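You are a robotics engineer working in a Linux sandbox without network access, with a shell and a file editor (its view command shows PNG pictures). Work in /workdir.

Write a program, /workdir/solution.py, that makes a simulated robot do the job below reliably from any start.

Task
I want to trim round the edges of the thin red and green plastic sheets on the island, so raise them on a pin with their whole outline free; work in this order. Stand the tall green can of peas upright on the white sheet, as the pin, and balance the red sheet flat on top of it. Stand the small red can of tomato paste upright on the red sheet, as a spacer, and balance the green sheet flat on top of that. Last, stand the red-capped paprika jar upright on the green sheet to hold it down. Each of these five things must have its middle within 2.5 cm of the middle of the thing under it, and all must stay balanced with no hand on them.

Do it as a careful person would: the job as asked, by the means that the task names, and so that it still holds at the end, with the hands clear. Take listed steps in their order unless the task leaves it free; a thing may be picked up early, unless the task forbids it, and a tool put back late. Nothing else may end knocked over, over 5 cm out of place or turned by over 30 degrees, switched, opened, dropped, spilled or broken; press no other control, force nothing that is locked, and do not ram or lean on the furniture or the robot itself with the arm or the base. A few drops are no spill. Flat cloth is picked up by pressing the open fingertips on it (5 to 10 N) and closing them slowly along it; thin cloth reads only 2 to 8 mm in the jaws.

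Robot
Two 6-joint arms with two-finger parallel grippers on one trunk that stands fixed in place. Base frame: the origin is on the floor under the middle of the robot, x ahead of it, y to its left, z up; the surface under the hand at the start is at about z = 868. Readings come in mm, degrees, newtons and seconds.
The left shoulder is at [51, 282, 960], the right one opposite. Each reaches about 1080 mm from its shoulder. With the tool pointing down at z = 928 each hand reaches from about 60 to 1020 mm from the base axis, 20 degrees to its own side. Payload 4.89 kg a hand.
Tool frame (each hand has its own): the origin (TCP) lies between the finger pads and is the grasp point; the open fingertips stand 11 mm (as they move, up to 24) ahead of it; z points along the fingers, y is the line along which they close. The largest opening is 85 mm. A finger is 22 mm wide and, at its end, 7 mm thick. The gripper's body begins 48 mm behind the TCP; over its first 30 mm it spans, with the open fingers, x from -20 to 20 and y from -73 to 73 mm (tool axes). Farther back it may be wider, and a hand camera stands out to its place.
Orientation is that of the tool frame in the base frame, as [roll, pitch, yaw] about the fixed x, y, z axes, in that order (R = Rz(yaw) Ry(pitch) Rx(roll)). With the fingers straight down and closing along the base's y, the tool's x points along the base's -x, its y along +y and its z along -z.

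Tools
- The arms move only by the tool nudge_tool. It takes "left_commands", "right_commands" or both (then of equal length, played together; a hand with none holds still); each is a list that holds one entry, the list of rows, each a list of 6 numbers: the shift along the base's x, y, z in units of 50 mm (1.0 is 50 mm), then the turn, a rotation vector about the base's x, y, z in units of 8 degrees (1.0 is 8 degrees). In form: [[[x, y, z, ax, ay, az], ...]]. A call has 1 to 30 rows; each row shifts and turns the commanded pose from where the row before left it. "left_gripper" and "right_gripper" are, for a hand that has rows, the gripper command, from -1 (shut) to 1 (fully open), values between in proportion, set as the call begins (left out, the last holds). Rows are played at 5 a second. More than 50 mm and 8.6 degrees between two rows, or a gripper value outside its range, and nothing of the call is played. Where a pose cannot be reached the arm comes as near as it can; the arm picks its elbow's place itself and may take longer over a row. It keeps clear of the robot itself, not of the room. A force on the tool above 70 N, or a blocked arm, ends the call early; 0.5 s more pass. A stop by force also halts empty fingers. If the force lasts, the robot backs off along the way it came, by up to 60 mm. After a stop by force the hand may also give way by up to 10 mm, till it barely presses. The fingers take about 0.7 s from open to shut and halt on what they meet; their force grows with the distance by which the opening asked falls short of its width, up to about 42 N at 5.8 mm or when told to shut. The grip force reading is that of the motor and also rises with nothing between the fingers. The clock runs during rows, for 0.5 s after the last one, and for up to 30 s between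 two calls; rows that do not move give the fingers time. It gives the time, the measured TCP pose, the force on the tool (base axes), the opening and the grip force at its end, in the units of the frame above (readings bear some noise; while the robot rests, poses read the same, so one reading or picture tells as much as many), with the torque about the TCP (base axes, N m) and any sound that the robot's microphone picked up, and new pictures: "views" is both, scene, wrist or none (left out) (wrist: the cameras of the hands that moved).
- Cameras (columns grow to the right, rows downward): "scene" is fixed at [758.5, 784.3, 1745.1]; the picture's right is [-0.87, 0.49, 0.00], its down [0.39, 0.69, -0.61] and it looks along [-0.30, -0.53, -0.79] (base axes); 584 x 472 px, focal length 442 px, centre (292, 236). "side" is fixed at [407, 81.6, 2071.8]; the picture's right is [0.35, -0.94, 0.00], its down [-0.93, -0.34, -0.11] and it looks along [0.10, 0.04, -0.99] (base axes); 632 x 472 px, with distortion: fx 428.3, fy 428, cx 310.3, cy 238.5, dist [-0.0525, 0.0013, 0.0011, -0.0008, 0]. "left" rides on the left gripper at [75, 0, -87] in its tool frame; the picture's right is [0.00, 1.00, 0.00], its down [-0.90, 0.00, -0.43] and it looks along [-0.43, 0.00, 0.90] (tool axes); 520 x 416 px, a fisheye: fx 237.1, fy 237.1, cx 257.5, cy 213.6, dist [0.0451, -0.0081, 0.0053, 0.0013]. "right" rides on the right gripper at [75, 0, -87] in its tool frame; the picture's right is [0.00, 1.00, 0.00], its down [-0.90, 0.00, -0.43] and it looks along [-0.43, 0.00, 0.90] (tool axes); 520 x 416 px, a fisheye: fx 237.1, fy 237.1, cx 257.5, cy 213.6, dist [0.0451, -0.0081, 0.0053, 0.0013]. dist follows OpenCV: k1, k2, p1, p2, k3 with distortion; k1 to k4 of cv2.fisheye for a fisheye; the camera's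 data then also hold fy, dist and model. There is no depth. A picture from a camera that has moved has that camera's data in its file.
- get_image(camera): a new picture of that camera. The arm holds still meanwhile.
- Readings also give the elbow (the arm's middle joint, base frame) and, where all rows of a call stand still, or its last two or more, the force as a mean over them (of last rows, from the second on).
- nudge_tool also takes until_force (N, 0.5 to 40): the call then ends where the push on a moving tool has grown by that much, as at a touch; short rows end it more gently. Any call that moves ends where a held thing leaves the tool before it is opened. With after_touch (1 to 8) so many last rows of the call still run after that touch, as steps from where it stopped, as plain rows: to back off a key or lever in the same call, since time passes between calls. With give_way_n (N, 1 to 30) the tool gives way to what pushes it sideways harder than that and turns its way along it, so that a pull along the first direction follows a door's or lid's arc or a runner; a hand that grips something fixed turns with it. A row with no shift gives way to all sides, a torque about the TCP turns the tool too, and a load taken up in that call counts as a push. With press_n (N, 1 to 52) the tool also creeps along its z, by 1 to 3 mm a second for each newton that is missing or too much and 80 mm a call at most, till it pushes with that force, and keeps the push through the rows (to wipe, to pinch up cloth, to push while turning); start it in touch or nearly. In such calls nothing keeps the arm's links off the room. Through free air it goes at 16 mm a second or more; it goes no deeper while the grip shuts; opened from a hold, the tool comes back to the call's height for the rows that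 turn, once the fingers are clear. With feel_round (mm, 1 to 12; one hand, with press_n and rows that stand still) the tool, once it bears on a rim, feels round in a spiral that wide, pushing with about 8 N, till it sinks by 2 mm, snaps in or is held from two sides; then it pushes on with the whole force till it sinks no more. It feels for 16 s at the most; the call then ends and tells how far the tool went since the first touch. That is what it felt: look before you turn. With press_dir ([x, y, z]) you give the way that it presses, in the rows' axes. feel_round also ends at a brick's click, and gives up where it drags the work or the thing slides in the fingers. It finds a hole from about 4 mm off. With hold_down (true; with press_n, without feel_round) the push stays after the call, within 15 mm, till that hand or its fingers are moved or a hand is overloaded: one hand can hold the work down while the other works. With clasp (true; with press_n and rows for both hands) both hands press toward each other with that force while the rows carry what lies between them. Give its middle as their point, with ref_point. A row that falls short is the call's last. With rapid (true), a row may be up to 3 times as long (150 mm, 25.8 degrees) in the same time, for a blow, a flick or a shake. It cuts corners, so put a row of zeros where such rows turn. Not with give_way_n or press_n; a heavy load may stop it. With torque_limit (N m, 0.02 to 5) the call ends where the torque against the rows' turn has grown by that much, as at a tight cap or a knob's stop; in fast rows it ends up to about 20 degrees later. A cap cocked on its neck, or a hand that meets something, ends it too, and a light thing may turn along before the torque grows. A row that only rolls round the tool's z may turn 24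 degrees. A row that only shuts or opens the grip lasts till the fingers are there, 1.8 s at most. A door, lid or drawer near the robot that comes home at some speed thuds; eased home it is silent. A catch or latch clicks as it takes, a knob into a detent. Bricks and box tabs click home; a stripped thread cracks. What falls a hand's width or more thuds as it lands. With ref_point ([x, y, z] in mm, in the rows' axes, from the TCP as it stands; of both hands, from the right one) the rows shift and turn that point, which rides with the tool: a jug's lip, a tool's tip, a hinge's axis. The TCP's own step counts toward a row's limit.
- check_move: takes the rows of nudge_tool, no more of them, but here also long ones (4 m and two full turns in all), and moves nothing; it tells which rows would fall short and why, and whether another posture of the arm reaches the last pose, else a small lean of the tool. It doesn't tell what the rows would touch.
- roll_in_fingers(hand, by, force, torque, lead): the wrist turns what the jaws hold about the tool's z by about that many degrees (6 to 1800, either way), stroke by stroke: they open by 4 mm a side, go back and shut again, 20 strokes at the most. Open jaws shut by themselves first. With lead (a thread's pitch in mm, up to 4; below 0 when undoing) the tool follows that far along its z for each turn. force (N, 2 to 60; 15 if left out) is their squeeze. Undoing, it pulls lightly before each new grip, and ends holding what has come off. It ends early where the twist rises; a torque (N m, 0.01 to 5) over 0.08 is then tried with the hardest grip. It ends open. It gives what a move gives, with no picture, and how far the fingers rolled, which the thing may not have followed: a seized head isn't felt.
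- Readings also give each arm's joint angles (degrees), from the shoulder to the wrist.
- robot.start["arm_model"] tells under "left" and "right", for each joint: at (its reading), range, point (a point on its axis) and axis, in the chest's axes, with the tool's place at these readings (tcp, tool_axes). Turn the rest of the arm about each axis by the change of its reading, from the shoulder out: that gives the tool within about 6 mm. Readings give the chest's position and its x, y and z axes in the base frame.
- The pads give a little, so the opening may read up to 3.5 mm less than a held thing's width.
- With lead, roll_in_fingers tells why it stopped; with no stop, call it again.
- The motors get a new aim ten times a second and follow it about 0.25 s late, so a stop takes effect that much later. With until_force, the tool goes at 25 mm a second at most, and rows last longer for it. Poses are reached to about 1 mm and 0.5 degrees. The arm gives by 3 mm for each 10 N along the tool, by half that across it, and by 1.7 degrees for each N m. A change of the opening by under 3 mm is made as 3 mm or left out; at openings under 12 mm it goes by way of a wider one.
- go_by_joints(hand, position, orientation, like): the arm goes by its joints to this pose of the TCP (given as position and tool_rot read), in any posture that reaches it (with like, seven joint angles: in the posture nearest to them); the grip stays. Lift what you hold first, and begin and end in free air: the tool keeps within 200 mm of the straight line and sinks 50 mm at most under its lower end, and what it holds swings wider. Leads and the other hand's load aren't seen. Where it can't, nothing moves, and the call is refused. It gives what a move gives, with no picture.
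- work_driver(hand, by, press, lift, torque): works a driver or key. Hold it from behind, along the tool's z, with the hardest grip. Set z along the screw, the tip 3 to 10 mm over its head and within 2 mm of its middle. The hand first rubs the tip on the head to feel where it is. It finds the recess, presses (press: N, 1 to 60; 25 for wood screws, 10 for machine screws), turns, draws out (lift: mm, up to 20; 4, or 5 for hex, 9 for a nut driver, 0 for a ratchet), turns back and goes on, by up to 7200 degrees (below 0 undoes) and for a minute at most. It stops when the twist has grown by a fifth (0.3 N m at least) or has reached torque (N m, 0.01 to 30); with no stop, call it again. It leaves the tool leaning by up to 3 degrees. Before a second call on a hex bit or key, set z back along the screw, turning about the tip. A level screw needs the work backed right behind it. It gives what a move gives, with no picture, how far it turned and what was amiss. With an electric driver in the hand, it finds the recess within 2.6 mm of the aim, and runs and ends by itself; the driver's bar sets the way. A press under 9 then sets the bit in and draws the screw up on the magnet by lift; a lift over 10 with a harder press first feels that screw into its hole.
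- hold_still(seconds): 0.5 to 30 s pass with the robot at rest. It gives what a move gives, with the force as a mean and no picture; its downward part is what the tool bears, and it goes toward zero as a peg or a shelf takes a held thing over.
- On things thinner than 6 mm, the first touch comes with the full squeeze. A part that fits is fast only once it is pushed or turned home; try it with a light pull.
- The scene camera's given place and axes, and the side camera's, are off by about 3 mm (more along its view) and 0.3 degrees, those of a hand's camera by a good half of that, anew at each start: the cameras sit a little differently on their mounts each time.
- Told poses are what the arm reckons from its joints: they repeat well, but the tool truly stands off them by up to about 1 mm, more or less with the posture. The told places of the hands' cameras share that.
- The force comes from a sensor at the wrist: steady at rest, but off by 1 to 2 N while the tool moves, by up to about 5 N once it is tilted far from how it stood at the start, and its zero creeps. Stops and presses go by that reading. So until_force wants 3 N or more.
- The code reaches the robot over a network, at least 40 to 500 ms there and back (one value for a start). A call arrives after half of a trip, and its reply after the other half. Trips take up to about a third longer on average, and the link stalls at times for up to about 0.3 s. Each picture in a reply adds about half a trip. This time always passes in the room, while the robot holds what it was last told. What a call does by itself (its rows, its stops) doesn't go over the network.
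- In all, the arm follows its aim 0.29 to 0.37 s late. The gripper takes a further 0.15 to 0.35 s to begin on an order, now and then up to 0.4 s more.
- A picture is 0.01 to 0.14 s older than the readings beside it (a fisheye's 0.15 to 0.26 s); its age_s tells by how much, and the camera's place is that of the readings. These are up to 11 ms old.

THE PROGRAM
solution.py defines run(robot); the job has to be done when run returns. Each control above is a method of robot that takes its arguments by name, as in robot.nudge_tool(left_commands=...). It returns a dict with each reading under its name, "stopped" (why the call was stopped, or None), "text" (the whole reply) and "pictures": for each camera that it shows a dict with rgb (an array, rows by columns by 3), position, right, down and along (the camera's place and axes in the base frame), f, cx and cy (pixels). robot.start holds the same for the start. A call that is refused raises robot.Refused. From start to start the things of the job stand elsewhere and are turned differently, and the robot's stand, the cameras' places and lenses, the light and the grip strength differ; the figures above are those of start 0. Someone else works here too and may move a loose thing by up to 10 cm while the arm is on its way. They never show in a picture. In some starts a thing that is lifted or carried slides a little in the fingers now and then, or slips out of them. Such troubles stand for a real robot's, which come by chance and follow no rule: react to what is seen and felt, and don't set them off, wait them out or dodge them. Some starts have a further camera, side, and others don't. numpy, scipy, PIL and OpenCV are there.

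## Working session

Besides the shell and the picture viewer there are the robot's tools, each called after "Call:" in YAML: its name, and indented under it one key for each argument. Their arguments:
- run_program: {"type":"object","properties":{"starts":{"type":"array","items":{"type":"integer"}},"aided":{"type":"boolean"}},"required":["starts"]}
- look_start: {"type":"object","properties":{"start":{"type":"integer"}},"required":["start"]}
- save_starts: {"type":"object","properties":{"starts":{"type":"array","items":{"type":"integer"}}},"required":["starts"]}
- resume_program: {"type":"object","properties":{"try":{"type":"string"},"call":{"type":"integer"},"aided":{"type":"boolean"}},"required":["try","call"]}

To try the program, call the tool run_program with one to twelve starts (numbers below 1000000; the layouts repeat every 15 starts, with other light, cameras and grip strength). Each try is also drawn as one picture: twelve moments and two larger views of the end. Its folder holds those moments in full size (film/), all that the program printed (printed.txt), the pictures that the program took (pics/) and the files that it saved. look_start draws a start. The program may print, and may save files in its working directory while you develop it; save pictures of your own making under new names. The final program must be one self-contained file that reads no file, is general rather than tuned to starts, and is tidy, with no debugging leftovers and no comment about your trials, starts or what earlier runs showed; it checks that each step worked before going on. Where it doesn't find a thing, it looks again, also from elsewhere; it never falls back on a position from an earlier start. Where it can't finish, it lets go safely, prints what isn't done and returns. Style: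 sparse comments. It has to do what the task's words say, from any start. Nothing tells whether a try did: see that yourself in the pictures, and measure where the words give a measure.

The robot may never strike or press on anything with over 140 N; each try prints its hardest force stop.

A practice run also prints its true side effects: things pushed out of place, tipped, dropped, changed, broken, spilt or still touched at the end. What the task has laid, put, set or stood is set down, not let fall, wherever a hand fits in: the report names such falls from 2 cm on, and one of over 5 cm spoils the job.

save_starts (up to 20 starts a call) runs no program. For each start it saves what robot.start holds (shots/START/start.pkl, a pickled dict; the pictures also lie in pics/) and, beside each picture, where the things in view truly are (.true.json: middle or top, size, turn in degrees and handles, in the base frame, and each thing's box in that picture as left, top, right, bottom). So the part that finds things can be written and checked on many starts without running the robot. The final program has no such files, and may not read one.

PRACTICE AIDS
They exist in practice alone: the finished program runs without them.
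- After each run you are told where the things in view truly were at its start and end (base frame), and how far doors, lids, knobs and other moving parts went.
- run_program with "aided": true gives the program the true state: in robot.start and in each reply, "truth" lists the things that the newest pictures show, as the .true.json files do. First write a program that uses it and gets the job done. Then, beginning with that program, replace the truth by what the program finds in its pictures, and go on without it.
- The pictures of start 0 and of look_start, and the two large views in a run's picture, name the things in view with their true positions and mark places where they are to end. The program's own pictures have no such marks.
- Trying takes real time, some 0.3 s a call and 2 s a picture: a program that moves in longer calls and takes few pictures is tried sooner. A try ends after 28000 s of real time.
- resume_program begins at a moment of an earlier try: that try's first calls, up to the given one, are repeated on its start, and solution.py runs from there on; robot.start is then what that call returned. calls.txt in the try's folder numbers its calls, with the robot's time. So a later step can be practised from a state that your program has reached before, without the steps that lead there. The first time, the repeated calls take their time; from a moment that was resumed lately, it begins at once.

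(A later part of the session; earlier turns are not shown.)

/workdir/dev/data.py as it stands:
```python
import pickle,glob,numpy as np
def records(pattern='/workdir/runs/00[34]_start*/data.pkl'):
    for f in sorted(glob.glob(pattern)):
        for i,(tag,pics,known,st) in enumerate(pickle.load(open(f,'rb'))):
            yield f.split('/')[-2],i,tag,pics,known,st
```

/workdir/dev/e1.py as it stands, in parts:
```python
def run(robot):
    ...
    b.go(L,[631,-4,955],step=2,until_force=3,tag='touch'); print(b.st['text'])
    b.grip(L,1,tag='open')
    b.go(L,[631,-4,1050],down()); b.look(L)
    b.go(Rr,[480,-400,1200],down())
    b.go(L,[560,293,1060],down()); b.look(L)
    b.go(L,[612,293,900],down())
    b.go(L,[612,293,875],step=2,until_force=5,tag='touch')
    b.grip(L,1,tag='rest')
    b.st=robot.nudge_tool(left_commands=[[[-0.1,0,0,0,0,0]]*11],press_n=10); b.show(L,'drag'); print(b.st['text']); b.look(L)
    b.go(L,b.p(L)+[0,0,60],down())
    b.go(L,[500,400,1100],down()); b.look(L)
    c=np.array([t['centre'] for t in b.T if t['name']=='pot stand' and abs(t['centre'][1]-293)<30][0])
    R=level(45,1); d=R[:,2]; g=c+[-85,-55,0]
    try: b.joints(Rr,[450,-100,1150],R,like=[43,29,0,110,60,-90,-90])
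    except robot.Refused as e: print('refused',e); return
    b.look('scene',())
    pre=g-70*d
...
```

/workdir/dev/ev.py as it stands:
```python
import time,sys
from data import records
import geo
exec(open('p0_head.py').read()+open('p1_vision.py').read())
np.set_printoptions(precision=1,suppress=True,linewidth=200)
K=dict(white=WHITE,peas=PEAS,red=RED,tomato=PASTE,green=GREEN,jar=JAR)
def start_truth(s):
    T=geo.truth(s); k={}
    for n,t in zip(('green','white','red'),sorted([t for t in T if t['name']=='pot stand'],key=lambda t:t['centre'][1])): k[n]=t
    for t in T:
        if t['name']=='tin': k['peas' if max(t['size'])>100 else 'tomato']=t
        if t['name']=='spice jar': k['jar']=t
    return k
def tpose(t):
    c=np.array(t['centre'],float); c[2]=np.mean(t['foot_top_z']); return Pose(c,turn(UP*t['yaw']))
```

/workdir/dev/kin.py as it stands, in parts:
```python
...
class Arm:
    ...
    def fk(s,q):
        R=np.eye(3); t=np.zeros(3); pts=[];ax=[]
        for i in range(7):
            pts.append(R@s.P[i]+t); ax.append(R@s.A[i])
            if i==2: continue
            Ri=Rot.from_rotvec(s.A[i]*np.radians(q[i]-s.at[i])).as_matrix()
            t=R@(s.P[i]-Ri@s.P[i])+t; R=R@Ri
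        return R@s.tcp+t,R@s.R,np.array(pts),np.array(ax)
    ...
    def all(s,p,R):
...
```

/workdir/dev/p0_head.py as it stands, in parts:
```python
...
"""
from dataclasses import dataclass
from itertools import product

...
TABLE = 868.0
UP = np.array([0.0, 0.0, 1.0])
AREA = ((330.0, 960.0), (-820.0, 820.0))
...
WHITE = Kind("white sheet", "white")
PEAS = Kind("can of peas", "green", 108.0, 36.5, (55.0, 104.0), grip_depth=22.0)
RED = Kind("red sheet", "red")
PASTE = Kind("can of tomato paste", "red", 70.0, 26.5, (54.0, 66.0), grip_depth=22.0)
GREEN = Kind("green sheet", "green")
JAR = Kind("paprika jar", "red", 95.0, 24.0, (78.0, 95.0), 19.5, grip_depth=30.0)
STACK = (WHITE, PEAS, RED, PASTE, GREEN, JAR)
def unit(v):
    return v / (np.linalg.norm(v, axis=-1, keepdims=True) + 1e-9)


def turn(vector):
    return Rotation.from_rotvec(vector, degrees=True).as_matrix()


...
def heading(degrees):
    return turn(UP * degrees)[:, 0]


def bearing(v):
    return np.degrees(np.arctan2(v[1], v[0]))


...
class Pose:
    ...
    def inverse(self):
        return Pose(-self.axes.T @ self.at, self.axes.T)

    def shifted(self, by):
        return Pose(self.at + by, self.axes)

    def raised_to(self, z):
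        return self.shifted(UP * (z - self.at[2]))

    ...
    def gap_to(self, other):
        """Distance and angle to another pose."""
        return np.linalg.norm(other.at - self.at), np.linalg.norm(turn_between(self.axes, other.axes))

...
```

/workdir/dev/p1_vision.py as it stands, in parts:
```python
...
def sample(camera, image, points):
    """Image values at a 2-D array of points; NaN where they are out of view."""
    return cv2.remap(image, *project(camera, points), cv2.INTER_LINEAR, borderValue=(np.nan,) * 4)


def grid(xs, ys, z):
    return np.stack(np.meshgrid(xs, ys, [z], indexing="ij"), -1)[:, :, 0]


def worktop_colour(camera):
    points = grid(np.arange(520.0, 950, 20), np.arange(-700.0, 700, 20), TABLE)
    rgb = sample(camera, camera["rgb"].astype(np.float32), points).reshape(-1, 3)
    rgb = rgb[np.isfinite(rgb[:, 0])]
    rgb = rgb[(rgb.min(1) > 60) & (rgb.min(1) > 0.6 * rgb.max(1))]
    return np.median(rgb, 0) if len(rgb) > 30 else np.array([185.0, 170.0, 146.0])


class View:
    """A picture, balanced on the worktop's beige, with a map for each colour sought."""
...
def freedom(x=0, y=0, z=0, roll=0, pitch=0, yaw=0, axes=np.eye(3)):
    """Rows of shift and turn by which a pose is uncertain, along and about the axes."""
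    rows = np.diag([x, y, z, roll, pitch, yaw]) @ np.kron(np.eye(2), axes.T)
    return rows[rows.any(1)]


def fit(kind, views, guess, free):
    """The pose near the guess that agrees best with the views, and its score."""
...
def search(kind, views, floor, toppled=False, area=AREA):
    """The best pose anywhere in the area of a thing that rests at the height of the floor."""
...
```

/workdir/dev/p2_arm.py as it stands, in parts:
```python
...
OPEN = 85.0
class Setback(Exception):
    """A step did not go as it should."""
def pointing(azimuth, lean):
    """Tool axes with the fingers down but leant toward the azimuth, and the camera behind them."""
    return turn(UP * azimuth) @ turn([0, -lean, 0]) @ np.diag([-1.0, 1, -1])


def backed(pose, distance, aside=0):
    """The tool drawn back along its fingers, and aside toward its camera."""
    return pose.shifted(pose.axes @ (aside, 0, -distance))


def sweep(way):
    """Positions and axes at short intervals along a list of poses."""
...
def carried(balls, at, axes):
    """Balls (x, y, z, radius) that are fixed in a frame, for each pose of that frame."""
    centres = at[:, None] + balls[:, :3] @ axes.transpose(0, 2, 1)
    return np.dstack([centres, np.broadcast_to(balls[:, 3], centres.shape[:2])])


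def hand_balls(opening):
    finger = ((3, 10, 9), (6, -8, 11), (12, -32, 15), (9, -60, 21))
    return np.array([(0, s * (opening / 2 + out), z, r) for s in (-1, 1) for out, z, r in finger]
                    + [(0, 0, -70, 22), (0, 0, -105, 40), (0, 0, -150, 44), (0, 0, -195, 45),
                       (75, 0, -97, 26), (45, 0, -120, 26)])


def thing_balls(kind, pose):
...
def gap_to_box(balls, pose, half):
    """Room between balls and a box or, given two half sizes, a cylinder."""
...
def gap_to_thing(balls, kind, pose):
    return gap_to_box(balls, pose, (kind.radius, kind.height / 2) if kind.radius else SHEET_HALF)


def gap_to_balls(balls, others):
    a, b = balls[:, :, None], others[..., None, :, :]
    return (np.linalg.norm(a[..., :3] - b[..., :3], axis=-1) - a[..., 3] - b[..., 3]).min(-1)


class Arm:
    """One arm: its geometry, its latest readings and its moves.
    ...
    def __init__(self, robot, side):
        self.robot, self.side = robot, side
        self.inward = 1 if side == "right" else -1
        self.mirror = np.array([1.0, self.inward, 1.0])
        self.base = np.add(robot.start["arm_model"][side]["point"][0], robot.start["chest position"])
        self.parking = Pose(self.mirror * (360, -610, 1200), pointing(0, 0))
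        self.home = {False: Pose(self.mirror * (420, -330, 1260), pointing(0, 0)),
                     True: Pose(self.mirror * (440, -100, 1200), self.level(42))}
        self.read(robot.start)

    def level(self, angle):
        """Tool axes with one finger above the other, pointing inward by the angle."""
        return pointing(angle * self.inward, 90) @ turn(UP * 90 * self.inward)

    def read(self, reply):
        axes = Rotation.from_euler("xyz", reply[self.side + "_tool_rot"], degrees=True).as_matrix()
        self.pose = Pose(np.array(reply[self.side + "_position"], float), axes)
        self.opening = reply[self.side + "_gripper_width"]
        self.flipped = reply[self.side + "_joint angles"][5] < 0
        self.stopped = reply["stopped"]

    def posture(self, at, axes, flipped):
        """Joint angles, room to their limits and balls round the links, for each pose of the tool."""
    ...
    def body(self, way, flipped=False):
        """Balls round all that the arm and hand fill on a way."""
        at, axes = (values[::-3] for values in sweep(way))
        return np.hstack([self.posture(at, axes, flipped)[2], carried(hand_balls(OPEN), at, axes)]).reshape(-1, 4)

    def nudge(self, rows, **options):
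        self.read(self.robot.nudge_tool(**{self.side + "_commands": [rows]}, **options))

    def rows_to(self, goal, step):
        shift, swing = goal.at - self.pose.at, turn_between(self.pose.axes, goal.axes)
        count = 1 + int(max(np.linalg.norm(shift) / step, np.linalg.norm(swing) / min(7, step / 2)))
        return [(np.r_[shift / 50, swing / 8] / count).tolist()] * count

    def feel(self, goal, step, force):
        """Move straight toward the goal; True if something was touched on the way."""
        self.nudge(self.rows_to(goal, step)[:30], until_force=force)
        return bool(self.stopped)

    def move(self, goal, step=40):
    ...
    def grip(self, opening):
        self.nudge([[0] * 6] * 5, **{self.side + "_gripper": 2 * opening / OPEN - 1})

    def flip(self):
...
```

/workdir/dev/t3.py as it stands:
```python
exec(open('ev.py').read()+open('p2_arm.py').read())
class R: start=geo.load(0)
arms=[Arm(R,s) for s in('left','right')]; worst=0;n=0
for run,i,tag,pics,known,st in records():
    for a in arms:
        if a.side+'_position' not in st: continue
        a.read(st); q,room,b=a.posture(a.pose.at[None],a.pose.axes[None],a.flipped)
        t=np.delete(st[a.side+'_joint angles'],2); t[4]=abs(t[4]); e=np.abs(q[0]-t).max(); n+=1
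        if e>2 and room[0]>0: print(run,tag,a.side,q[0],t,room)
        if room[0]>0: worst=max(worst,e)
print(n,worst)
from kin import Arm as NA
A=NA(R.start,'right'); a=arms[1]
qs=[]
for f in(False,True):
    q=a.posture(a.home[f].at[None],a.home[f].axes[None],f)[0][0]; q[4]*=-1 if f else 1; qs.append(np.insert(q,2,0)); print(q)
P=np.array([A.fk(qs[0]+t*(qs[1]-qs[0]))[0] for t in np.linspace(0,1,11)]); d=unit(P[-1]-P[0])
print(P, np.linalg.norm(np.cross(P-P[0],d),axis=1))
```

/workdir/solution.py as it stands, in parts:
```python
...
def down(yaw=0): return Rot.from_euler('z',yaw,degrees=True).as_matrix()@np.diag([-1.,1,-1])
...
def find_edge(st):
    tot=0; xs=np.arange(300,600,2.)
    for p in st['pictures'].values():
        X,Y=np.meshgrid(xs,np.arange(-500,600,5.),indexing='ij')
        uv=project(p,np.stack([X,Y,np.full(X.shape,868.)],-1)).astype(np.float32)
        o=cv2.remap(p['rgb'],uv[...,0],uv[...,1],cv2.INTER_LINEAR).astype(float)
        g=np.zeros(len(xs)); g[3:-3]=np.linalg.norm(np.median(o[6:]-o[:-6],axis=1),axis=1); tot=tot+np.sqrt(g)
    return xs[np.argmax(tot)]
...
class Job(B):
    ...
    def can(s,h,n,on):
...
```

```bash
cd /workdir/dev && cat >> p1_vision.py <<'E'

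def island_edge(views):
    """The x of the island's near edge: the longest straight step in colour across the robot's front."""
    xs = np.arange(300.0, 620, 2)
    points = grid(xs, np.arange(-500.0, 600, 5), TABLE)
    total = 0
    for view in views:
        flat = sample(view.camera, view.rgb, points)
        total += np.sqrt(np.linalg.norm(np.median(np.nan_to_num(flat[6:] - flat[:-6]), 1), axis=1))
    return xs[3 + np.argmax(total)]

E
cat > p3_job.py <<'E'


# ---------------------------------------------------------------- planning

AZIMUTHS = (0, -30, 30, -60, 60, -90, 90)
HOVER, ABOVE = 92.0, 25.0
SHEET_GAP = 40.0
INSIDE_EDGE = 35.0


@dataclass
class Plan:
    """How a thing that rests at start is taken and brought to the spot; the rest are tool poses."""
    arm: Arm
    start: Pose
    spot: np.ndarray
    ready: Pose
    grasp: Pose
    way: list
    leave: Pose


def first(options, *arguments, needs=(15, 8, 2)):
    """The first option that keeps ample room, or else one that keeps less."""
    for need in needs:
        for option in options(*arguments, need):
            return option
    raise Setback("no safe way was found")


def uprighted(axes):
    normal = np.cross(axes[:, 2], UP)
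    return turn(unit(normal) * np.degrees(np.arctan2(np.linalg.norm(normal), axes[2, 2]))) @ axes


def squared(pose):
    """The same sheet with its long axis pointing away from the robot."""
    return pose if pose.axes[0, 0] >= 0 else Pose(pose.at, pose.axes * (-1, -1, 1))


class Planner:
    """Finds ways for the arms among the things that are known."""

    def __init__(self, arms, things, edge):
        self.arms, self.things, self.edge = arms, things, edge
        self.island = Pose(np.array([edge + 1000, 0, 0]), np.eye(3)), np.array([1000, 3000, TABLE])
        self.trunk = Pose(np.array([30.0, 0, 0]), np.eye(3)), np.array([150, 550, 800])

    def other(self, arm):
        return self.arms[arm is self.arms[0]]

    def nearest(self, point):
        return sorted(self.arms, key=lambda arm: np.linalg.norm(arm.base - point))

    def gaps(self, balls, skip):
        return [gap_to_thing(balls, kind, pose) for kind, pose in self.things.items() if kind is not skip]

    def room(self, arm, way, skip=None, load=None, flipped=False, others=None):
        """Room to the joints' limits and to all obstacles at each point of a way.

        The other arm counts as parked unless its balls are given.
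        """
        at, axes = sweep(way)
        _, room, links = arm.posture(at, axes, flipped)
        if room.min() < -40:
            return room
        if others is None:
            others = self.other(arm).body([self.other(arm).parking])
        hand = carried(hand_balls(SHEET_GAP if flipped else OPEN), at, axes)
        whole = np.hstack([links[:, 2:], hand])
        gaps = self.gaps(whole, skip) + [
            gap_to_box(whole, *self.island), gap_to_box(whole, *self.trunk), gap_to_balls(whole, others),
            gap_to_balls(hand, links[:, :11]), gap_to_balls(links[:, 11:], links[:, :5])]
        if load is not None:
            load = carried(load, at, axes)
            gaps += [gap + 5 for gap in self.gaps(load, skip) + [gap_to_box(load, *self.island)]]
        return np.minimum(room, np.hstack(gaps).min(1))

    def fits(self, need, *arguments, **options):
        return self.room(*arguments, **options).min() >= need

    def routes(self, arm, start, goal, flipped, others, need):
        """Ways for an empty hand that cross the table above any loose can."""
        for via, back, z in product(([], [arm.home[flipped]]), (0, 70), (1020, 1100, 1180, 1250)):
            ends = [backed(start, back), backed(goal, back)]
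            up, over = (end.raised_to(max(z, end.at[2])) for end in ends)
            way = [start, ends[0], up, *via, over, ends[1], goal]
            room = self.room(arm, way, flipped=flipped, others=others)
            if room.min() >= min(need, room[0] - 1, room[-1] - 1):
                yield way

    def vantages(self, arms, point, distance, skip, others, need):
        """Arms and tool poses that give a free sight of a point."""
        sight = np.array([(*p, 5) for p in np.linspace((75, 0, -87), (-20, 0, distance), 16)[:-2]])
        for lean, azimuth, arm in product((0, 20, 40), AZIMUTHS, arms):
            pose = backed(Pose(point, pointing(azimuth, lean)), distance, 20)
            lines = carried(sight, pose.at[None], pose.axes[None])
            if self.fits(need, arm, [pose], others=others) and all(g.min() > 0 for g in self.gaps(lines, skip)):
                yield arm, pose

    def free_spots(self, kind):
        """Places for standing a fallen can up on the bare front of the island, nearest first."""
        z, near = TABLE + kind.height / 2, self.things[kind].at
        spots = grid(self.edge + np.array([100.0, 150, 200]), np.arange(-560.0, 561, 40), z).reshape(-1, 3)
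        spots = [spot for spot in spots
                 if all(gap.min() > 25 for gap in self.gaps(thing_balls(kind, Pose(spot, np.eye(3))), kind))]
        return sorted(spots, key=lambda spot: np.linalg.norm(spot - near))[:12]

    def can_grasps(self, kind):
        """A standing can is taken near its top; a lying one aslant, so that it can be turned up."""
        pose = self.things[kind]
        at = pose.at + pose.axes[:, 2] * (kind.height / 2 - kind.grip_depth)
        if pose.tilt < 45:
            return [Pose(at, pointing(azimuth, lean)) for lean, azimuth in product((0, 20, 40, 60), AZIMUTHS)]
        top = bearing(pose.axes[:, 2])
        return [Pose(at + 6 * UP, axes) for lean in (45, 55, 35, 25)
                for axes in (pointing(top, -lean), pointing(top + 180, lean))]

    def can_ways(self, kind, grasp, over, spot):
        """A can travels low over the table, and rises only beside the stack."""
        for height in (60, 130, 220):
            z = max(grasp.at[2] + ABOVE, TABLE + height + kind.height - kind.grip_depth)
            lift = grasp.raised_to(z)
            if over.at[2] < z + 10:
                yield [lift, over.raised_to(z), over]
                continue
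            for radius in (175, 230):
                asides = [radius * heading(a) for a in range(0, 360, 15)]
                asides = [aside for aside in asides if 80 < spot[0] + aside[0] - self.edge < 260]
                for aside in sorted(asides, key=lambda aside: np.linalg.norm(spot + aside - grasp.at))[:7]:
                    yield [lift, over.shifted(aside).raised_to(z), over.shifted(aside), over]

    def can_plans(self, kind, spots, need):
        start = self.things[kind]
        for grasp, arm in product(self.can_grasps(kind), self.nearest(start.at)):
            ready = backed(grasp, HOVER, 20)
            if not self.fits(need, arm, [ready, backed(grasp, 60), grasp], skip=kind):
                continue
            in_can = start.inverse() @ grasp
            load = thing_balls(kind, in_can.inverse())
            for spot, yaw in product(spots, AZIMUTHS + (-120, 120, -150, 150)):
                place = Pose(spot, turn(UP * yaw) @ uprighted(start.axes)) @ in_can
                leave = backed(place, HOVER)
                if not self.fits(need, arm, [place.shifted(UP * ABOVE), place, leave], skip=kind):
                    continue
                for way in self.can_ways(kind, grasp, place.shifted(UP * ABOVE), spot):
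                    if self.fits(need, arm, [grasp.shifted(UP * 20)] + way, skip=kind, load=load):
                        yield Plan(arm, start, spot, ready, grasp, way, leave)

    def drags(self, kind, goal, need):
        """Arms and first and last tool poses for sliding a sheet with the open fingertips."""
        pose = self.things[kind]
        slide = carried(thing_balls(kind, Pose(np.zeros(3), np.eye(3))), *sweep([pose, goal]))
        if any(gap.min() < min(4, gap[0].min() - 1) for gap in self.gaps(slide, kind)):
            return
        for azimuth, arm in product((0, -90, 90), self.nearest(pose.at)):
            on_sheet = Pose(np.array([35.0, 0, 14]), pointing(azimuth, 0))
            press, end = pose @ on_sheet, goal @ on_sheet
            way = [press.shifted(UP * 140), press.shifted(UP * 20), end.shifted(UP * 20), end.shifted(UP * 140)]
            if self.fits(need, arm, way, skip=kind):
                yield arm, press, end

    def sheet_starts(self, kind, need):
        """Poses in which a sheet's near end is free to be taken by its faces."""
        pose = self.things[kind]
        overhangs = abs(pose.at[0] - self.edge - INSIDE_EDGE) < 7 and abs(bearing(pose.axes[:, 0])) < 8
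        if overhangs or pose.at[2] > TABLE + 50:
            yield pose
        if pose.at[2] < TABLE + 50:
            for aside in (0, -30, 30, -60, 60, -100, 100, -150, 150):
                goal = Pose(np.array([self.edge + INSIDE_EDGE, pose.at[1] + aside, TABLE + 3]), np.eye(3))
                if next(self.drags(kind, goal, need), None):
                    yield goal

    def sheet_plans(self, kind, spot, need):
        """A level hand takes a corner, rises clear of the island's edge, and only then moves in."""
        for start, arm, angle in product(self.sheet_starts(kind, need), self.nearest(spot), (42, 54, 30, 66)):
            in_sheet = Pose(np.array([-82.0, -55 * arm.inward, 0]), arm.level(angle))
            grasp = start @ in_sheet
            ready, home = backed(grasp, 65), arm.home[True]
            if not (self.fits(need, arm, [ready.raised_to(1020), ready, grasp], skip=kind, flipped=True)
                    and next(self.routes(arm, home, ready, True, None, need), None)):
                continue
            load = thing_balls(kind, in_sheet.inverse())
            for yaw in (0, -15, 15, -30, 30, -45, 45):
                place = Pose(spot, turn(UP * yaw)) @ in_sheet
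                over = place.shifted(UP * ABOVE)
                way = [grasp.raised_to(over.at[2]), over]
                if not self.fits(need, arm, [grasp.shifted(UP * 20)] + way, skip=kind, load=load, flipped=True):
                    continue
                for outward in (42, 75, 10):
                    leave = place.shifted(-85 * heading(yaw + outward * arm.inward))
                    way_home = [over, place, leave, leave.raised_to(home.at[2]), home]
                    if self.fits(need, arm, way_home, skip=kind, flipped=True):
                        yield Plan(arm, start, spot, ready, grasp, way, leave)


# ---------------------------------------------------------------- the job

SEEN = 0.3
OFF_CENTRE = 14.0
LOOKOUTS = ((560, 300), (560, -300), (600, 0), (560, 600), (560, -600), (780, 330), (780, -330))
SETBACKS_PER_STEP = 8


def around(pose, reach=130):
    return [(middle - reach, middle + reach) for middle in pose.at[:2]]


class Job:
    def __init__(self, robot):
        self.robot = robot
        self.arms = [Arm(robot, side) for side in ("left", "right")]
        pictures = robot.start["pictures"]
        self.casts = {name: worktop_colour(camera) for name, camera in pictures.items()}
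        views = [View(camera, self.casts[name]) for name, camera in pictures.items()]
        self.things = {}
        self.planner = Planner(self.arms, self.things, island_edge(views))
        self.built = 1
        for kind in STACK:
            self.search_for(kind, views)

    def go(self, arm, goal, flipped=False):
        """Take an empty hand to a pose."""
        other = self.planner.other(arm)
        if arm.flipped != flipped:
            self.park(other)
            self.go(arm, arm.home[arm.flipped], arm.flipped)
            arm.flip()
        if max(arm.pose.gap_to(goal)) > 2:
            others = other.body([other.pose], other.flipped)
            for stop in first(self.planner.routes, arm, arm.pose, goal, flipped, others, needs=(30, 15, 8, 2)):
                if max(arm.pose.gap_to(stop)) > 2:
                    arm.move(stop)

    def park(self, arm):
        self.go(arm, arm.parking)

    def picture(self, name):
        return View(self.robot.get_image(camera=name)["pictures"][name], self.casts[name])

    def look(self, arm):
        """A picture from a hand, taken once the arms have come to rest."""
        reply = self.robot.hold_still(seconds=0.5)
        for each in self.arms:
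            each.read(reply)
        return self.picture(arm.side)

    def overviews(self):
        return [self.picture(name) for name in self.casts if name not in ("left", "right")]

    def look_at(self, point, distance, skip=None, choice=0):
        """A picture of a point from the first, or a later, of the poses that show it."""
        arms = self.planner.nearest(point)
        arm, pose = first(lambda need: islice(self.planner.vantages(arms, point, distance, skip, None, need),
                                              choice, None))
        self.park(self.planner.other(arm))
        self.go(arm, pose)
        return self.look(arm)

    def close_up(self, kind, choice=0):
        pose = self.things[kind]
        if pose.tilt > 45:
            return self.look_at(pose.at, 150, kind, choice)
        return self.look_at(pose.at + UP * kind.height / 2, 70 if kind.radius else 220, kind, choice)

    def search_for(self, kind, views, area=AREA):
        """Note where the views show a thing: on the table, or else on the stack or fallen over."""
        found = [search(kind, views, TABLE, area=area)]
        if found[0][1] < 0.55:
            top = STACK[self.built - 1]
            if self.built > 1 and top in self.things and kind is STACK[self.built]:
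                found.append(search(kind, views, self.rest_on(top)[2], area=around(self.things[top], 80)))
            if kind.radius:
                found.append(search(kind, views, TABLE, toppled=True, area=area))
        pose, quality = max(found, key=lambda result: result[1])
        self.things.pop(kind, None)
        if quality > SEEN:
            self.things[kind] = pose if kind.radius else squared(pose)
            if kind.radius and min(self.planner.gaps(thing_balls(kind, pose), kind), key=np.min, default=0) is not 0:
                pass

    def refit(self, kind, view, least=SEEN):
        """Refine a known pose; gives how far it changed, or infinity if the thing is not there."""
        known = self.things[kind]
        turns = not kind.radius or known.tilt > 45
        pose, quality = fit(kind, [view], known, freedom(x=7, y=7, yaw=4 * turns))
        if quality < least:
            return np.inf
        self.things[kind] = pose
        return np.linalg.norm(pose.at - known.at)

    def find(self, kind):
        """Look at a loose thing from near by until it is seen at rest."""
        lookouts = [None, *LOOKOUTS]
        for _ in range(20):
            if kind in self.things:
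                known = self.things[kind]
                self.search_for(kind, [self.close_up(kind)], around(known))
                if kind in self.things and np.linalg.norm(self.things[kind].at - known.at) < 4:
                    return
            elif lookouts:
                place = lookouts.pop(0)
                views = [self.look_at(np.array([*place, TABLE]), 300)] if place else map(self.look, self.arms)
                self.search_for(kind, [*views, *self.overviews()])
        raise Setback(f"the {kind.name} was not found")

    def rest_on(self, base, kind=None):
        """The middle of the base's top, or of a thing that rests there."""
        return self.things[base].at + UP * (base.height + (kind.height if kind else 0)) / 2

    def confirm(self, kind, view, slack=10):
        if self.refit(kind, view) > slack:
            raise Setback(f"the {kind.name} has moved")

    def check_grip(self, arm, kind):
        width = 2 * kind.radius or kind.height
        if not 0.7 * width < arm.opening < width + 4:
            raise Setback(f"the {kind.name} is not in the fingers")

    def transfer(self, kind, base, plan, watcher):
        """Take a thing that lies between the fingers along the way, and set it down."""
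        arm, spot = plan.arm, plan.spot
        trail, hold = [arm.pose], arm.pose.inverse() @ self.things[kind]
        arm.grip(0)
        self.check_grip(arm, kind)
        del self.things[kind]
        try:
            sag = 0
            for stop in plan.way:
                arm.move(stop.shifted(UP * sag), 25)
                trail.append(arm.pose)
                view = self.look(watcher)
                self.check_grip(arm, kind)
                expected = arm.pose @ hold
                if kind.radius:
                    free = freedom(x=4, y=2, z=5, pitch=9 * (plan.start.tilt > 45), axes=arm.pose.axes)
                else:
                    free = freedom(x=10, y=10, yaw=7)
                held, quality = fit(kind, [view], expected, free)
                sag = max(0, expected.at[2] - held.at[2]) if quality > SEEN else sag
            if quality < SEEN:
                raise Setback(f"the {kind.name} sits badly in the fingers")
            if base:
                if kind.radius:
                    self.refit(base, view)
                spot = self.rest_on(base, kind)
            rest = Pose(spot, uprighted(held.axes) if held.tilt > 5 else held.axes)
            self.lower(arm, rest @ held.inverse() @ arm.pose)
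            self.check_grip(arm, kind)
            self.things[kind] = rest
        except Setback:
            self.put_back(arm, kind, trail)
            raise

    def lower(self, arm, rest):
        """Lower what a hand holds until it is felt to rest, as it should with the tool at that pose."""
        arm.move(rest.raised_to(max(arm.pose.at[2], rest.at[2] + 15)), 10)
        for _ in range(2):
            if not arm.feel(rest.shifted(-9 * UP), 2, 3.5):
                raise Setback("no support was felt")
            if arm.pose.at[2] < rest.at[2] + 6:
                return

    def put_back(self, arm, kind, trail):
        with suppress(Setback):
            self.look(arm)
            self.check_grip(arm, kind)
            for stop in trail[:0:-1]:
                arm.move(stop, 25)
            arm.feel(trail[0].shifted(UP * 30), 10, 5)
            self.lower(arm, trail[0])

    def let_go(self, arm, leave=None):
        """Open the fingers and draw them off what lies between them."""
        arm.grip(30 if arm.flipped else OPEN)
        ways_out = [leave] if leave else [backed(arm.pose, distance) for distance in (85, 50, 25)]
        for out in ways_out:
            room = self.planner.room(arm, [arm.pose, out], flipped=arm.flipped)
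            if leave or room.min() >= min(2, room[0] - 10):
                return arm.move(out, 15)

    def pick_and_place(self, kind, base, plan, watcher):
        arm, leave = plan.arm, None
        grasp = self.things[kind] @ plan.start.inverse() @ plan.grasp
        try:
            arm.move(backed(grasp, 60), 20)
            if arm.feel(grasp, 5, 6):
                raise Setback(f"the hand met something on its way to the {kind.name}")
            if kind.radius:
                self.confirm(kind, self.look(arm), 8)
            self.transfer(kind, base, plan, watcher)
            leave = arm.pose.shifted(plan.leave.at - plan.way[-1].at + UP * ABOVE)
        finally:
            self.let_go(arm, leave)

    def move_can(self, kind, base, spots):
        plan = first(self.planner.can_plans, kind, spots)
        self.park(self.planner.other(plan.arm))
        self.go(plan.arm, plan.ready)
        self.confirm(kind, self.look(plan.arm))
        self.pick_and_place(kind, base, plan, plan.arm)

    def stand_can(self, kind, base):
        self.find(kind)
        if self.things[kind].tilt > 45:
            self.move_can(kind, None, self.planner.free_spots(kind))
            self.find(kind)
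        if self.things[kind].tilt > 45:
            raise Setback(f"the {kind.name} still lies on its side")
        self.move_can(kind, base, [self.rest_on(base, kind)])

    def drag(self, kind, goal):
        arm, press, end = first(self.planner.drags, kind, goal)
        self.park(self.planner.other(arm))
        self.go(arm, press.shifted(UP * 100))
        self.confirm(kind, self.look(arm), 12)
        try:
            arm.move(press.shifted(UP * 12), 25)
            if not arm.feel(press.shifted(UP * -10), 2, 4):
                raise Setback(f"the {kind.name} was not felt")
            rows = arm.rows_to(end.raised_to(arm.pose.at[2]), 8)
            for index in range(0, len(rows), 27):
                arm.nudge([[0] * 6] * 3 + rows[index:index + 27], press_n=10)
                if arm.stopped:
                    raise Setback(arm.stopped)
        finally:
            arm.move(arm.pose.shifted(UP * 50), 20)
        self.things[kind] = goal

    def lay_sheet(self, kind, base):
        for _ in range(4):
            self.find(kind)
            plan = first(self.planner.sheet_plans, kind, self.rest_on(base, kind))
            if plan.start is self.things[kind]:
                break
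            self.drag(kind, plan.start)
        else:
            raise Setback(f"the {kind.name} would not slide to the edge")
        arm, watcher = plan.arm, self.planner.other(plan.arm)
        filled = arm.body([plan.ready, plan.grasp, *plan.way, plan.leave], True)
        _, vantage = first(self.planner.vantages, [watcher], self.rest_on(base), 220, None, filled)
        self.park(watcher)
        self.go(arm, plan.ready, flipped=True)
        arm.grip(SHEET_GAP)
        self.go(watcher, vantage)
        view = self.look(watcher)
        if plan.start.at[2] < TABLE + 50:
            self.confirm(base, view)
        self.pick_and_place(kind, base, plan, watcher)

    def review(self):
        """Take off the count what has left the stack or is not centred on it."""
        while self.built > 1:
            base, kind = STACK[self.built - 2:self.built]
            for choice in (0, 2):
                view = self.close_up(kind, choice)
                if self.refit(kind, view) < np.inf:
                    if kind.radius:
                        self.refit(base, view)
                    self.built -= np.linalg.norm(self.things[kind].at - self.rest_on(base, kind)) > OFF_CENTRE
                    return
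            del self.things[kind]
            self.built -= 1

    def work(self):
        tries = Counter()
        while max(tries.values(), default=0) <= SETBACKS_PER_STEP:
            try:
                self.review()
                if self.built == len(STACK):
                    return
                base, kind = STACK[self.built - 1:self.built + 1]
                if base is WHITE:
                    self.find(WHITE)
                (self.stand_can if kind.radius else self.lay_sheet)(kind, base)
                self.built += 1
            except (Setback, self.robot.Refused) as why:
                print("Setback:", str(why)[:100])
            tries[self.built] += 1

    def finish(self):
        for arm in sorted(self.arms, key=lambda arm: arm.flipped):
            with suppress(Setback, self.robot.Refused):
                self.park(arm)
        for base, kind in zip(STACK[self.built - 1:], STACK[self.built:]):
            print(f"Not done: the {kind.name} is not on the {base.name}.")


def run(robot):
    job = Job(robot)
    job.work()
    job.finish()
E
python3 - <<'E'
import re
s=open('/workdir/dev/p3_job.py').read()
old=s[s.index("        pose, quality = max(found"):s.index("    def refit(")]
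new='''        pose, quality = max(found, key=lambda result: result[1])
        self.things.pop(kind, None)
        if quality > SEEN:
            if kind.radius and any(gap.min() < -1 for gap in self.planner.gaps(thing_balls(kind, pose), kind)):
                raised = fit(kind, views, pose.shifted(UP * WHITE.height), freedom(x=3, y=3))
                pose = raised[0] if raised[1] > quality - 0.05 else pose
            self.things[kind] = pose if kind.radius else squared(pose)

'''
s=s.replace(old,new); open('/workdir/dev/p3_job.py','w').write(s)
h=open('/workdir/dev/p0_head.py').read()
h=h.replace("from dataclasses import dataclass\nfrom itertools import product","from collections import Counter\nfrom contextlib import suppress\nfrom dataclasses import dataclass\nfrom itertools import islice, product"); open('/workdir/dev/p0_head.py','w').write(h)
E
cat > build.sh <<'E'
#!/bin/bash
# build.sh [dev tail files...]
cd /workdir/dev; cat p0_head.py p1_vision.py p2_arm.py p3_job.py "$@" > ../solution.py; python3 -m py_compile ../solution.py; wc -l ../solution.py
E
chmod +x build.sh; ./build.sh
```

```text
971 ../solution.py
```

```bash
cd /workdir/dev && cat > mock.py <<'E'
import sys,time,io,contextlib
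exec(open('ev.py').read()+open('p2_arm.py').read()+open('p3_job.py').read())
START=geo.load(0); W={}; EDGE=[0]; LOG=[]; NOISE=[1.5]; RS=np.random.RandomState(0)
class View:
    def __init__(s,*a): pass
worktop_colour=lambda c:None
island_edge=lambda v:EDGE[0]
def noisy(p): return p.shifted(np.r_[RS.normal(0,NOISE[0]/2,2),0])
def search(kind,views,floor,toppled=False,area=AREA):
    p=W[kind]; low=p.at[2]-(kind.radius if p.tilt>45 else kind.height/2)
    ok=(p.tilt>45)==toppled and abs(low-floor)<10 and all(area[i][0]<p.at[i]<area[i][1] for i in(0,1))
    return (noisy(p),0.8) if ok else (None,0.)
def fit(kind,views,guess,free):
    p=W[kind]
    if np.linalg.norm(p.at-guess.at)>30: return guess,0.05
    if kind.radius: return noisy(Pose(p.at,guess.axes)),0.8
    return noisy(p if p.axes[:,0]@guess.axes[:,0]>0 else Pose(p.at,p.axes*(-1,-1,1))),0.8
class Robot:
    class Refused(Exception): pass
    def __init__(s):
        s.start=dict(START); s.P={h:Pose(np.array(START[h+'_position']),pointing(0,0)) for h in('left','right')}
        s.w=dict(left=85.,right=85.); s.f=dict(left=False,right=False); s.held={}; s.n=0; s.rows=0
    def reply(s,stop=None):
        r=dict(stopped=stop); s.n+=1
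        for h in s.P:
            r[h+'_position']=s.P[h].at; r[h+'_tool_rot']=Rotation.from_matrix(s.P[h].axes).as_euler('xyz',degrees=True)
            r[h+'_gripper_width']=s.w[h]; r[h+'_joint angles']=[0]*5+[-1 if s.f[h] else 1,0]
        return r
    def hold_still(s,seconds): return s.reply()
    def get_image(s,camera): return dict(pictures={camera:None})
    def go_by_joints(s,hand,position,orientation,like):
        s.P[hand]=Pose(np.array(position),Rotation.from_euler('xyz',orientation,degrees=True).as_matrix()); s.f[hand]=like[5]<0; return s.reply()
    def nudge_tool(s,until_force=None,press_n=None,**k):
        h='left' if 'left_commands' in k else 'right'; rows=np.array(k[h+'_commands'][0],float); g=k.get(h+'_gripper')
        assert 1<=len(rows)<=30 and np.linalg.norm(rows[:,:3],axis=1).max()<=1 and np.linalg.norm(rows[:,3:],axis=1).max()<=1.07
        if g is not None:
            assert -1<=g<=1
            s.w[h]=(g+1)*42.5
            if h in s.held and g>-1:
                kind=s.held.pop(h)[0]; LOG.append(f'put {kind.name[-8:]} {h[0]} lean {180-s.P[h].tilt:.0f}')
            if g==-1:
                for kind,p in W.items():
                    if gap_to_thing(np.r_[s.P[h].at,0],kind,p)<0: s.held[h]=(kind,s.P[h].inverse()@p); s.w[h]=2*kind.radius or 6
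        drag=[(kind,s.P[h].inverse()@p) for kind,p in W.items() if not kind.radius and gap_to_thing(np.r_[s.P[h].at,0],kind,p)<15] if press_n else []
        if drag: LOG.append('drag')
        for r in rows:
            s.rows+=1; s.P[h]=Pose(s.P[h].at+50*r[:3],turn(8*r[3:])@s.P[h].axes)
            for kind,rel in drag+([s.held[h]] if h in s.held else []): W[kind]=s.P[h]@rel
            if until_force and r[2]<0:
                if h in s.held:
                    kind=s.held[h][0]; p=W[kind]; foot=np.r_[p.at-UP*kind.height/2,0]
                    if foot[2]<=TABLE or any(gap_to_thing(foot,o,q)<=0 for o,q in W.items() if o is not kind): return s.reply('touch')
                elif s.P[h].at[2]<885 and not s.f[h]: return s.reply('touch')
        return s.reply()
def layout(s):
    k=start_truth(s); return {K[n]:tpose(k[n]) for n in K},[500,450,400,450,400,400,450,450,500,450,500,450,450,400,500][s]
def random_layout(seed):
    r=np.random.RandomState(seed)
    while True:
        e=r.choice([400,450,500]); w={}
        def put(kind,x,y,yaw=0): w[kind]=Pose(np.array([x,y,TABLE+kind.height/2]),turn(UP*yaw))
        y=r.uniform(-210,175); put(WHITE,e+r.uniform(90,185),y,r.uniform(-180,180) if r.rand()<.6 else r.uniform(-5,5))
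        put(RED,e+r.uniform(75,185),r.uniform(120,445)); put(GREEN,e+r.uniform(75,185),r.uniform(-435,-50))
        put(PEAS,e+r.uniform(50,285),r.uniform(40,390)); put(PASTE,e+r.uniform(42,290),r.uniform(310,670)); put(JAR,e+r.uniform(48,385),r.uniform(-645,-210))
        if all(gap_to_thing(thing_balls(a,w[a]),b,w[b]).min()>16 for a in w for b in w if a is not b): return w,e
def trial(w,e):
    W.clear(); W.update(w); EDGE[0]=e; LOG.clear(); r=Robot(); t=time.time(); out=io.StringIO()
    with contextlib.redirect_stdout(out): run(r)
    ok=all(np.linalg.norm(W[b].at+UP*(b.height+k.height)/2-W[k].at)<12 for b,k in zip(STACK,STACK[1:]))
    return ok,f'{time.time()-t:.1f}s calls {r.n} rows {r.rows} '+', '.join(LOG)+' | '+' '.join(sorted(set(out.getvalue().splitlines())))[:260]
if __name__=='__main__':
    bad=0
    for s in eval(sys.argv[2]):
        w,e=(layout if sys.argv[1]=='real' else random_layout)(s); ok,msg=trial(dict(w),e); bad+=not ok
        if not ok or len(sys.argv)>3: print(s,'OK' if ok else 'FAIL',msg,'' if ok else (e,[(k.name[-9:],*map(int,p.at[:2])) for k,p in w.items()]))
    print('bad',bad)
E
python3 mock.py real "range(15)" v 2>&1 | sed 's/put //g; s/lean //g' | cut -c1-330
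```

```text
0 OK 0.4s calls 146 rows 810  of peas l 0, drag, ed sheet r 90, to paste l 0, drag, en sheet l 90, rika jar r 0 |  
1 OK 0.5s calls 147 rows 740  of peas l 0, drag, ed sheet r 90, to paste l 0, drag, en sheet l 90, rika jar r 20 |  
2 OK 0.4s calls 150 rows 805  of peas l 0, drag, ed sheet r 90, to paste l 0, drag, en sheet l 90, rika jar r 0 |  
3 OK 0.3s calls 148 rows 756  of peas l 0, drag, ed sheet r 90, to paste l 0, drag, en sheet l 90, rika jar r 0 |  
4 OK 0.5s calls 147 rows 745  of peas l 0, drag, ed sheet r 90, to paste l 0, drag, en sheet l 90, rika jar r 0 |  
5 OK 0.5s calls 151 rows 807  of peas l 0, drag, ed sheet r 90, to paste l 0, drag, en sheet l 90, rika jar r 0 |  
6 OK 0.4s calls 147 rows 755  of peas l 0, drag, ed sheet r 90, to paste l 0, drag, en sheet l 90, rika jar r 0 |  
7 OK 0.4s calls 149 rows 752  of peas l 0, drag, ed sheet r 90, to paste l 0, drag, en sheet l 90, rika jar r 20 |  
8 OK 0.4s calls 146 rows 797  of peas l 0, drag, ed sheet r 90, to paste l 0, drag, en sheet l 90, rika jar r 0 |  
9 OK 0.4s calls 152 rows 779  of peas l 0, drag, ed sheet r 90, to paste l 0, drag, en sheet l 90, rika jar r 0 |  
10 OK 0.5s calls 145 rows 756  of peas l 0, drag, ed sheet r 90, to paste l 0, drag, en sheet l 90, rika jar r 20 |  
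11 OK 0.5s calls 150 rows 770  of peas l 0, drag, ed sheet r 90, to paste l 0, drag, en sheet l 90, rika jar r 20 |  
12 OK 0.4s calls 148 rows 815  of peas l 0, drag, ed sheet r 90, to paste l 0, drag, en sheet l 90, rika jar r 0 |  
13 FAIL 8.2s calls 119 rows 602  of peas l 0, drag, ed sheet r 90, to paste l 0 | Not done: the green sheet is not on the can of tomato paste. Not done: the paprika jar is not on the green sheet. Setback: no safe way was found (400, [('ite sheet', 511, -195), ('n of peas', 660, 150), ('red sheet', 532, 273), ('ato paste', 612, 5
14 OK 0.5s calls 149 rows 803  of peas l 0, drag, ed sheet r 90, to paste l 0, drag, en sheet l 90, rika jar r 0 |  
bad 1
```

```bash
cd /workdir/dev && cat > why.py <<'E'
exec(open('mock.py').read().split("if __name__")[0])
def why(pl,arm,way,skip=None,load=None,flipped=False):
    at,axes=sweep(way); q,room,links=arm.posture(at,axes,flipped); o=pl.other(arm); others=o.body([o.parking])
    hand=carried(hand_balls(SHEET_GAP if flipped else OPEN),at,axes); whole=np.hstack([links[:,2:],hand])
    d=dict(joint=room,island=gap_to_box(whole,*pl.island),trunk=gap_to_box(whole,*pl.trunk),other=gap_to_balls(whole,others),self1=gap_to_balls(hand,links[:,:11]),self2=gap_to_balls(links[:,11:],links[:,:5]))
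    for k,p in pl.things.items():
        if k is not skip:
            d[k.name[-9:]]=gap_to_thing(whole,k,p)
            if load is not None: d['L'+k.name[-9:]]=gap_to_thing(carried(load,at,axes),k,p)+5
    return ' '.join(f'{k}:{v.min():.0f}'+(str(q[room.argmin()].round()) if k=='joint' else '') for k,v in d.items() if v.min()<15)
def sheet_why(w,e,kind):
    i=STACK.index(kind)
    for b,k in zip(STACK[:i-1],STACK[1:i]): w[k]=Pose(w[b].at+UP*(b.height+k.height)/2,np.eye(3))
    r=Robot(); arms=[Arm(r,s) for s in('left','right')]; pl=Planner(arms,w,e); spot=w[STACK[i-1]].at+UP*(STACK[i-1].height/2+3)
    starts=list(pl.sheet_starts(kind,2)); print([s.at for s in starts]); arm=arms[kind is RED]
    for start in starts[:1]:
      for angle in(30,42,54,66):
        ins=Pose(np.array([-82.0,-55*arm.inward,0]),arm.level(angle)); g=start@ins; ready=backed(g,65)
        print(angle,'pick',why(pl,arm,[ready.raised_to(1020),ready,g],kind,None,True),'| route',bool(next(pl.routes(arm,arm.home[True],ready,True,None,2),None)))
        for yaw in(0,-30,30):
            place=Pose(spot,turn(UP*yaw))@ins; over=place.shifted(UP*25); leave=place.shifted(-85*heading(yaw+42*arm.inward))
            print('   ',yaw,why(pl,arm,[g.shifted(UP*20),g.raised_to(over.at[2]),over],kind,thing_balls(kind,ins.inverse()),True),'|',why(pl,arm,[over,place,leave,leave.raised_to(1200),arm.home[True]],kind,None,True))
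if __name__=='__main__':
    w,e=(layout if sys.argv[1]=='real' else random_layout)(int(sys.argv[2])); sheet_why(w,e,K[sys.argv[3]])
E
python3 why.py real 13 green
```

```text
[array([ 435., -428.,  871.]), array([ 435., -458.,  871.]), array([ 435., -398.,  871.]), array([ 435., -488.,  871.]), array([ 435., -528.,  871.]), array([ 435., -578.,  871.])]
30 pick other:-74 | route False
    0 other:-72 | 
    -30 other:-72 | 
    30 other:-72 | other:-30
42 pick other:-69 | route False
    0 other:-29 | 
    -30 other:-29 | 
    30 other:-29 | other:8
54 pick other:-33 | route True
    0 other:-29 | 
    -30 other:-29 | 
    30 other:-29 | 
66 pick other:4 red sheet:3 | route True
    0 other:-15 red sheet:2 | 
    -30 joint:9[ 18.  21.  96.  26.  12. -90.] other:-15 red sheet:2 | joint:-9[ 10.  14. 108.  33.   4. -90.]
    30 other:-15 red sheet:2 | 
```

```bash
cd /workdir/dev && cat > t4.py <<'E'
exec(open('mock.py').read().split("if __name__")[0])
def plan_ok(w,e,kind,park):
    w=dict(w); i=STACK.index(kind)
    for b,k in zip(STACK[:i-1],STACK[1:i]): w[k]=Pose(w[b].at+UP*(b.height+k.height)/2,np.eye(3))
    r=Robot(); arms=[Arm(r,s) for s in('left','right')]
    for a in arms: a.parking=Pose(a.mirror*park,pointing(0,0))
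    pl=Planner(arms,w,e); spot=w[STACK[i-1]].at+UP*(STACK[i-1].height+kind.height)/2
    for need in(15,8,2):
        p=next(pl.can_plans(kind,[spot],need) if kind.radius else pl.sheet_plans(kind,spot,need),None)
        if p: return need
    return 0
L=[layout(s) for s in range(15)]+[random_layout(s) for s in range(45)]
for park in eval(sys.argv[1]):
    print(park,' '.join(f'{k.name[:3]}:'+str([(i,n) for i,(w,e) in enumerate(L) if (n:=plan_ok(w,e,k,np.array(park)))<15]) for k in(RED,GREEN,JAR)),flush=True)
E
time python3 t4.py "[(360,-610,1200),(300,-270,1330),(280,-230,1400),(330,-330,1330),(260,-280,1420)]"
```

```text
(360, -610, 1200) red:[] gre:[(13, 0)] pap:[(19, 2)]
(300, -270, 1330) red:[] gre:[] pap:[(19, 2)]
(280, -230, 1400) red:[] gre:[] pap:[(19, 2)]
(330, -330, 1330) red:[] gre:[] pap:[(19, 2)]
(260, -280, 1420) red:[] gre:[] pap:[(19, 2)]
real	1m14.151s
user	1m13.181s
sys	0m1.008s
```

```bash
cd /workdir/dev && python3 - <<'E'
s=open('p2_arm.py').read()
old=s[s.index("        self.parking = Pose"):s.index("        self.read(robot.start)")]
s=s.replace(old,'''        self.parking = Pose(self.mirror * (320, -280, 1330), pointing(0, 0))
        self.home = {False: self.parking, True: Pose(self.mirror * (440, -110, 1210), self.level(42))}
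''')
open('p2_arm.py','w').write(s)
E
python3 t3.py | tail -14; time python3 mock.py real "range(15)" | cut -c1-400;  time python3 mock.py rand "range(150)" 2>&1 | sed 's/put //g; s/lean //g; s/Not done: [^.]*\.//g' | cut -c1-380
```

```text
1152 0.30616155508456444
[  1.3 -22.4  78.4  56.   90.    1.3]
[  3.9 -25.2 120.2   5.1 -51.9 -90. ]
[[ 320.  -280.  1330.1]
 [ 292.2 -220.2 1301.2]
 [ 267.5 -164.2 1290.8]
 [ 252.5 -115.  1294.8]
 [ 251.7  -75.4 1307. ]
 [ 266.5  -47.4 1320.1]
 [ 295.4  -32.5 1326.8]
 [ 333.9  -31.6 1321.2]
 [ 375.8  -44.7 1299.8]
 [ 413.5  -71.2 1261.9]
 [ 440.  -109.9 1210. ]] [  0.   57.9 109.7 151.3 179.3 191.5 186.6 164.2 124.5  69.    0. ]
bad 0
bad 0
real	0m6.243s
user	0m6.396s
sys	0m0.052s

real	1m10.327s
user	1m9.537s
sys	0m0.764s
```

```bash
cd /workdir/dev && cat > t5.py <<'E'
exec(open('ev.py').read()+open('p2_arm.py').read())
from kin import Arm as NA
class R: start=geo.load(0)
a=Arm(R,'right'); A=NA(R.start,'right')
for at,ang in (((440,-110,1210),42),((400,-100,1210),42),((400,-100,1210),54),((420,-100,1210),60),((450,-120,1210),60),((420,-80,1250),54)):
    a.home[True]=Pose(np.array(at,float),a.level(ang)); qs=[]
    for f in(False,True):
        q,room,_=a.posture(a.home[f].at[None],a.home[f].axes[None],f); q=q[0]; q[4]*=-1 if f else 1; qs.append(np.insert(q,2,0))
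    P=np.array([A.fk(qs[0]+t*(qs[1]-qs[0]))[0] for t in np.linspace(0,1,21)]); d=unit(P[-1]-P[0])
    print(at,ang,q,room,'dev %.0f maxy %.0f'%(np.linalg.norm(np.cross(P-P[0],d),axis=1).max(),P[:,1].max()))
E
python3 t5.py
```

```text
(440, -110, 1210) 42 [  3.9 -25.2 120.2   5.1 -51.9 -90. ] [87.7] dev 191 maxy -30
(400, -100, 1210) 42 [  8.  -29.7 122.5   2.8 -56.  -90. ] [79.] dev 195 maxy -21
(400, -100, 1210) 54 [ -2.9 -28.1 121.7   3.6 -33.1 -90. ] [50.1] dev 155 maxy -51
(420, -100, 1210) 60 [ -5.8 -22.6 118.8   6.2 -24.2 -90. ] [32.3] dev 140 maxy -63
(450, -120, 1210) 60 [ -9.6 -19.  116.6   7.6 -20.4 -90. ] [24.7] dev 137 maxy -79
(420, -80, 1250) 54 [  2.6 -23.3 113.3   0.1 -38.6 -90. ] [61.2] dev 164 maxy -34
```

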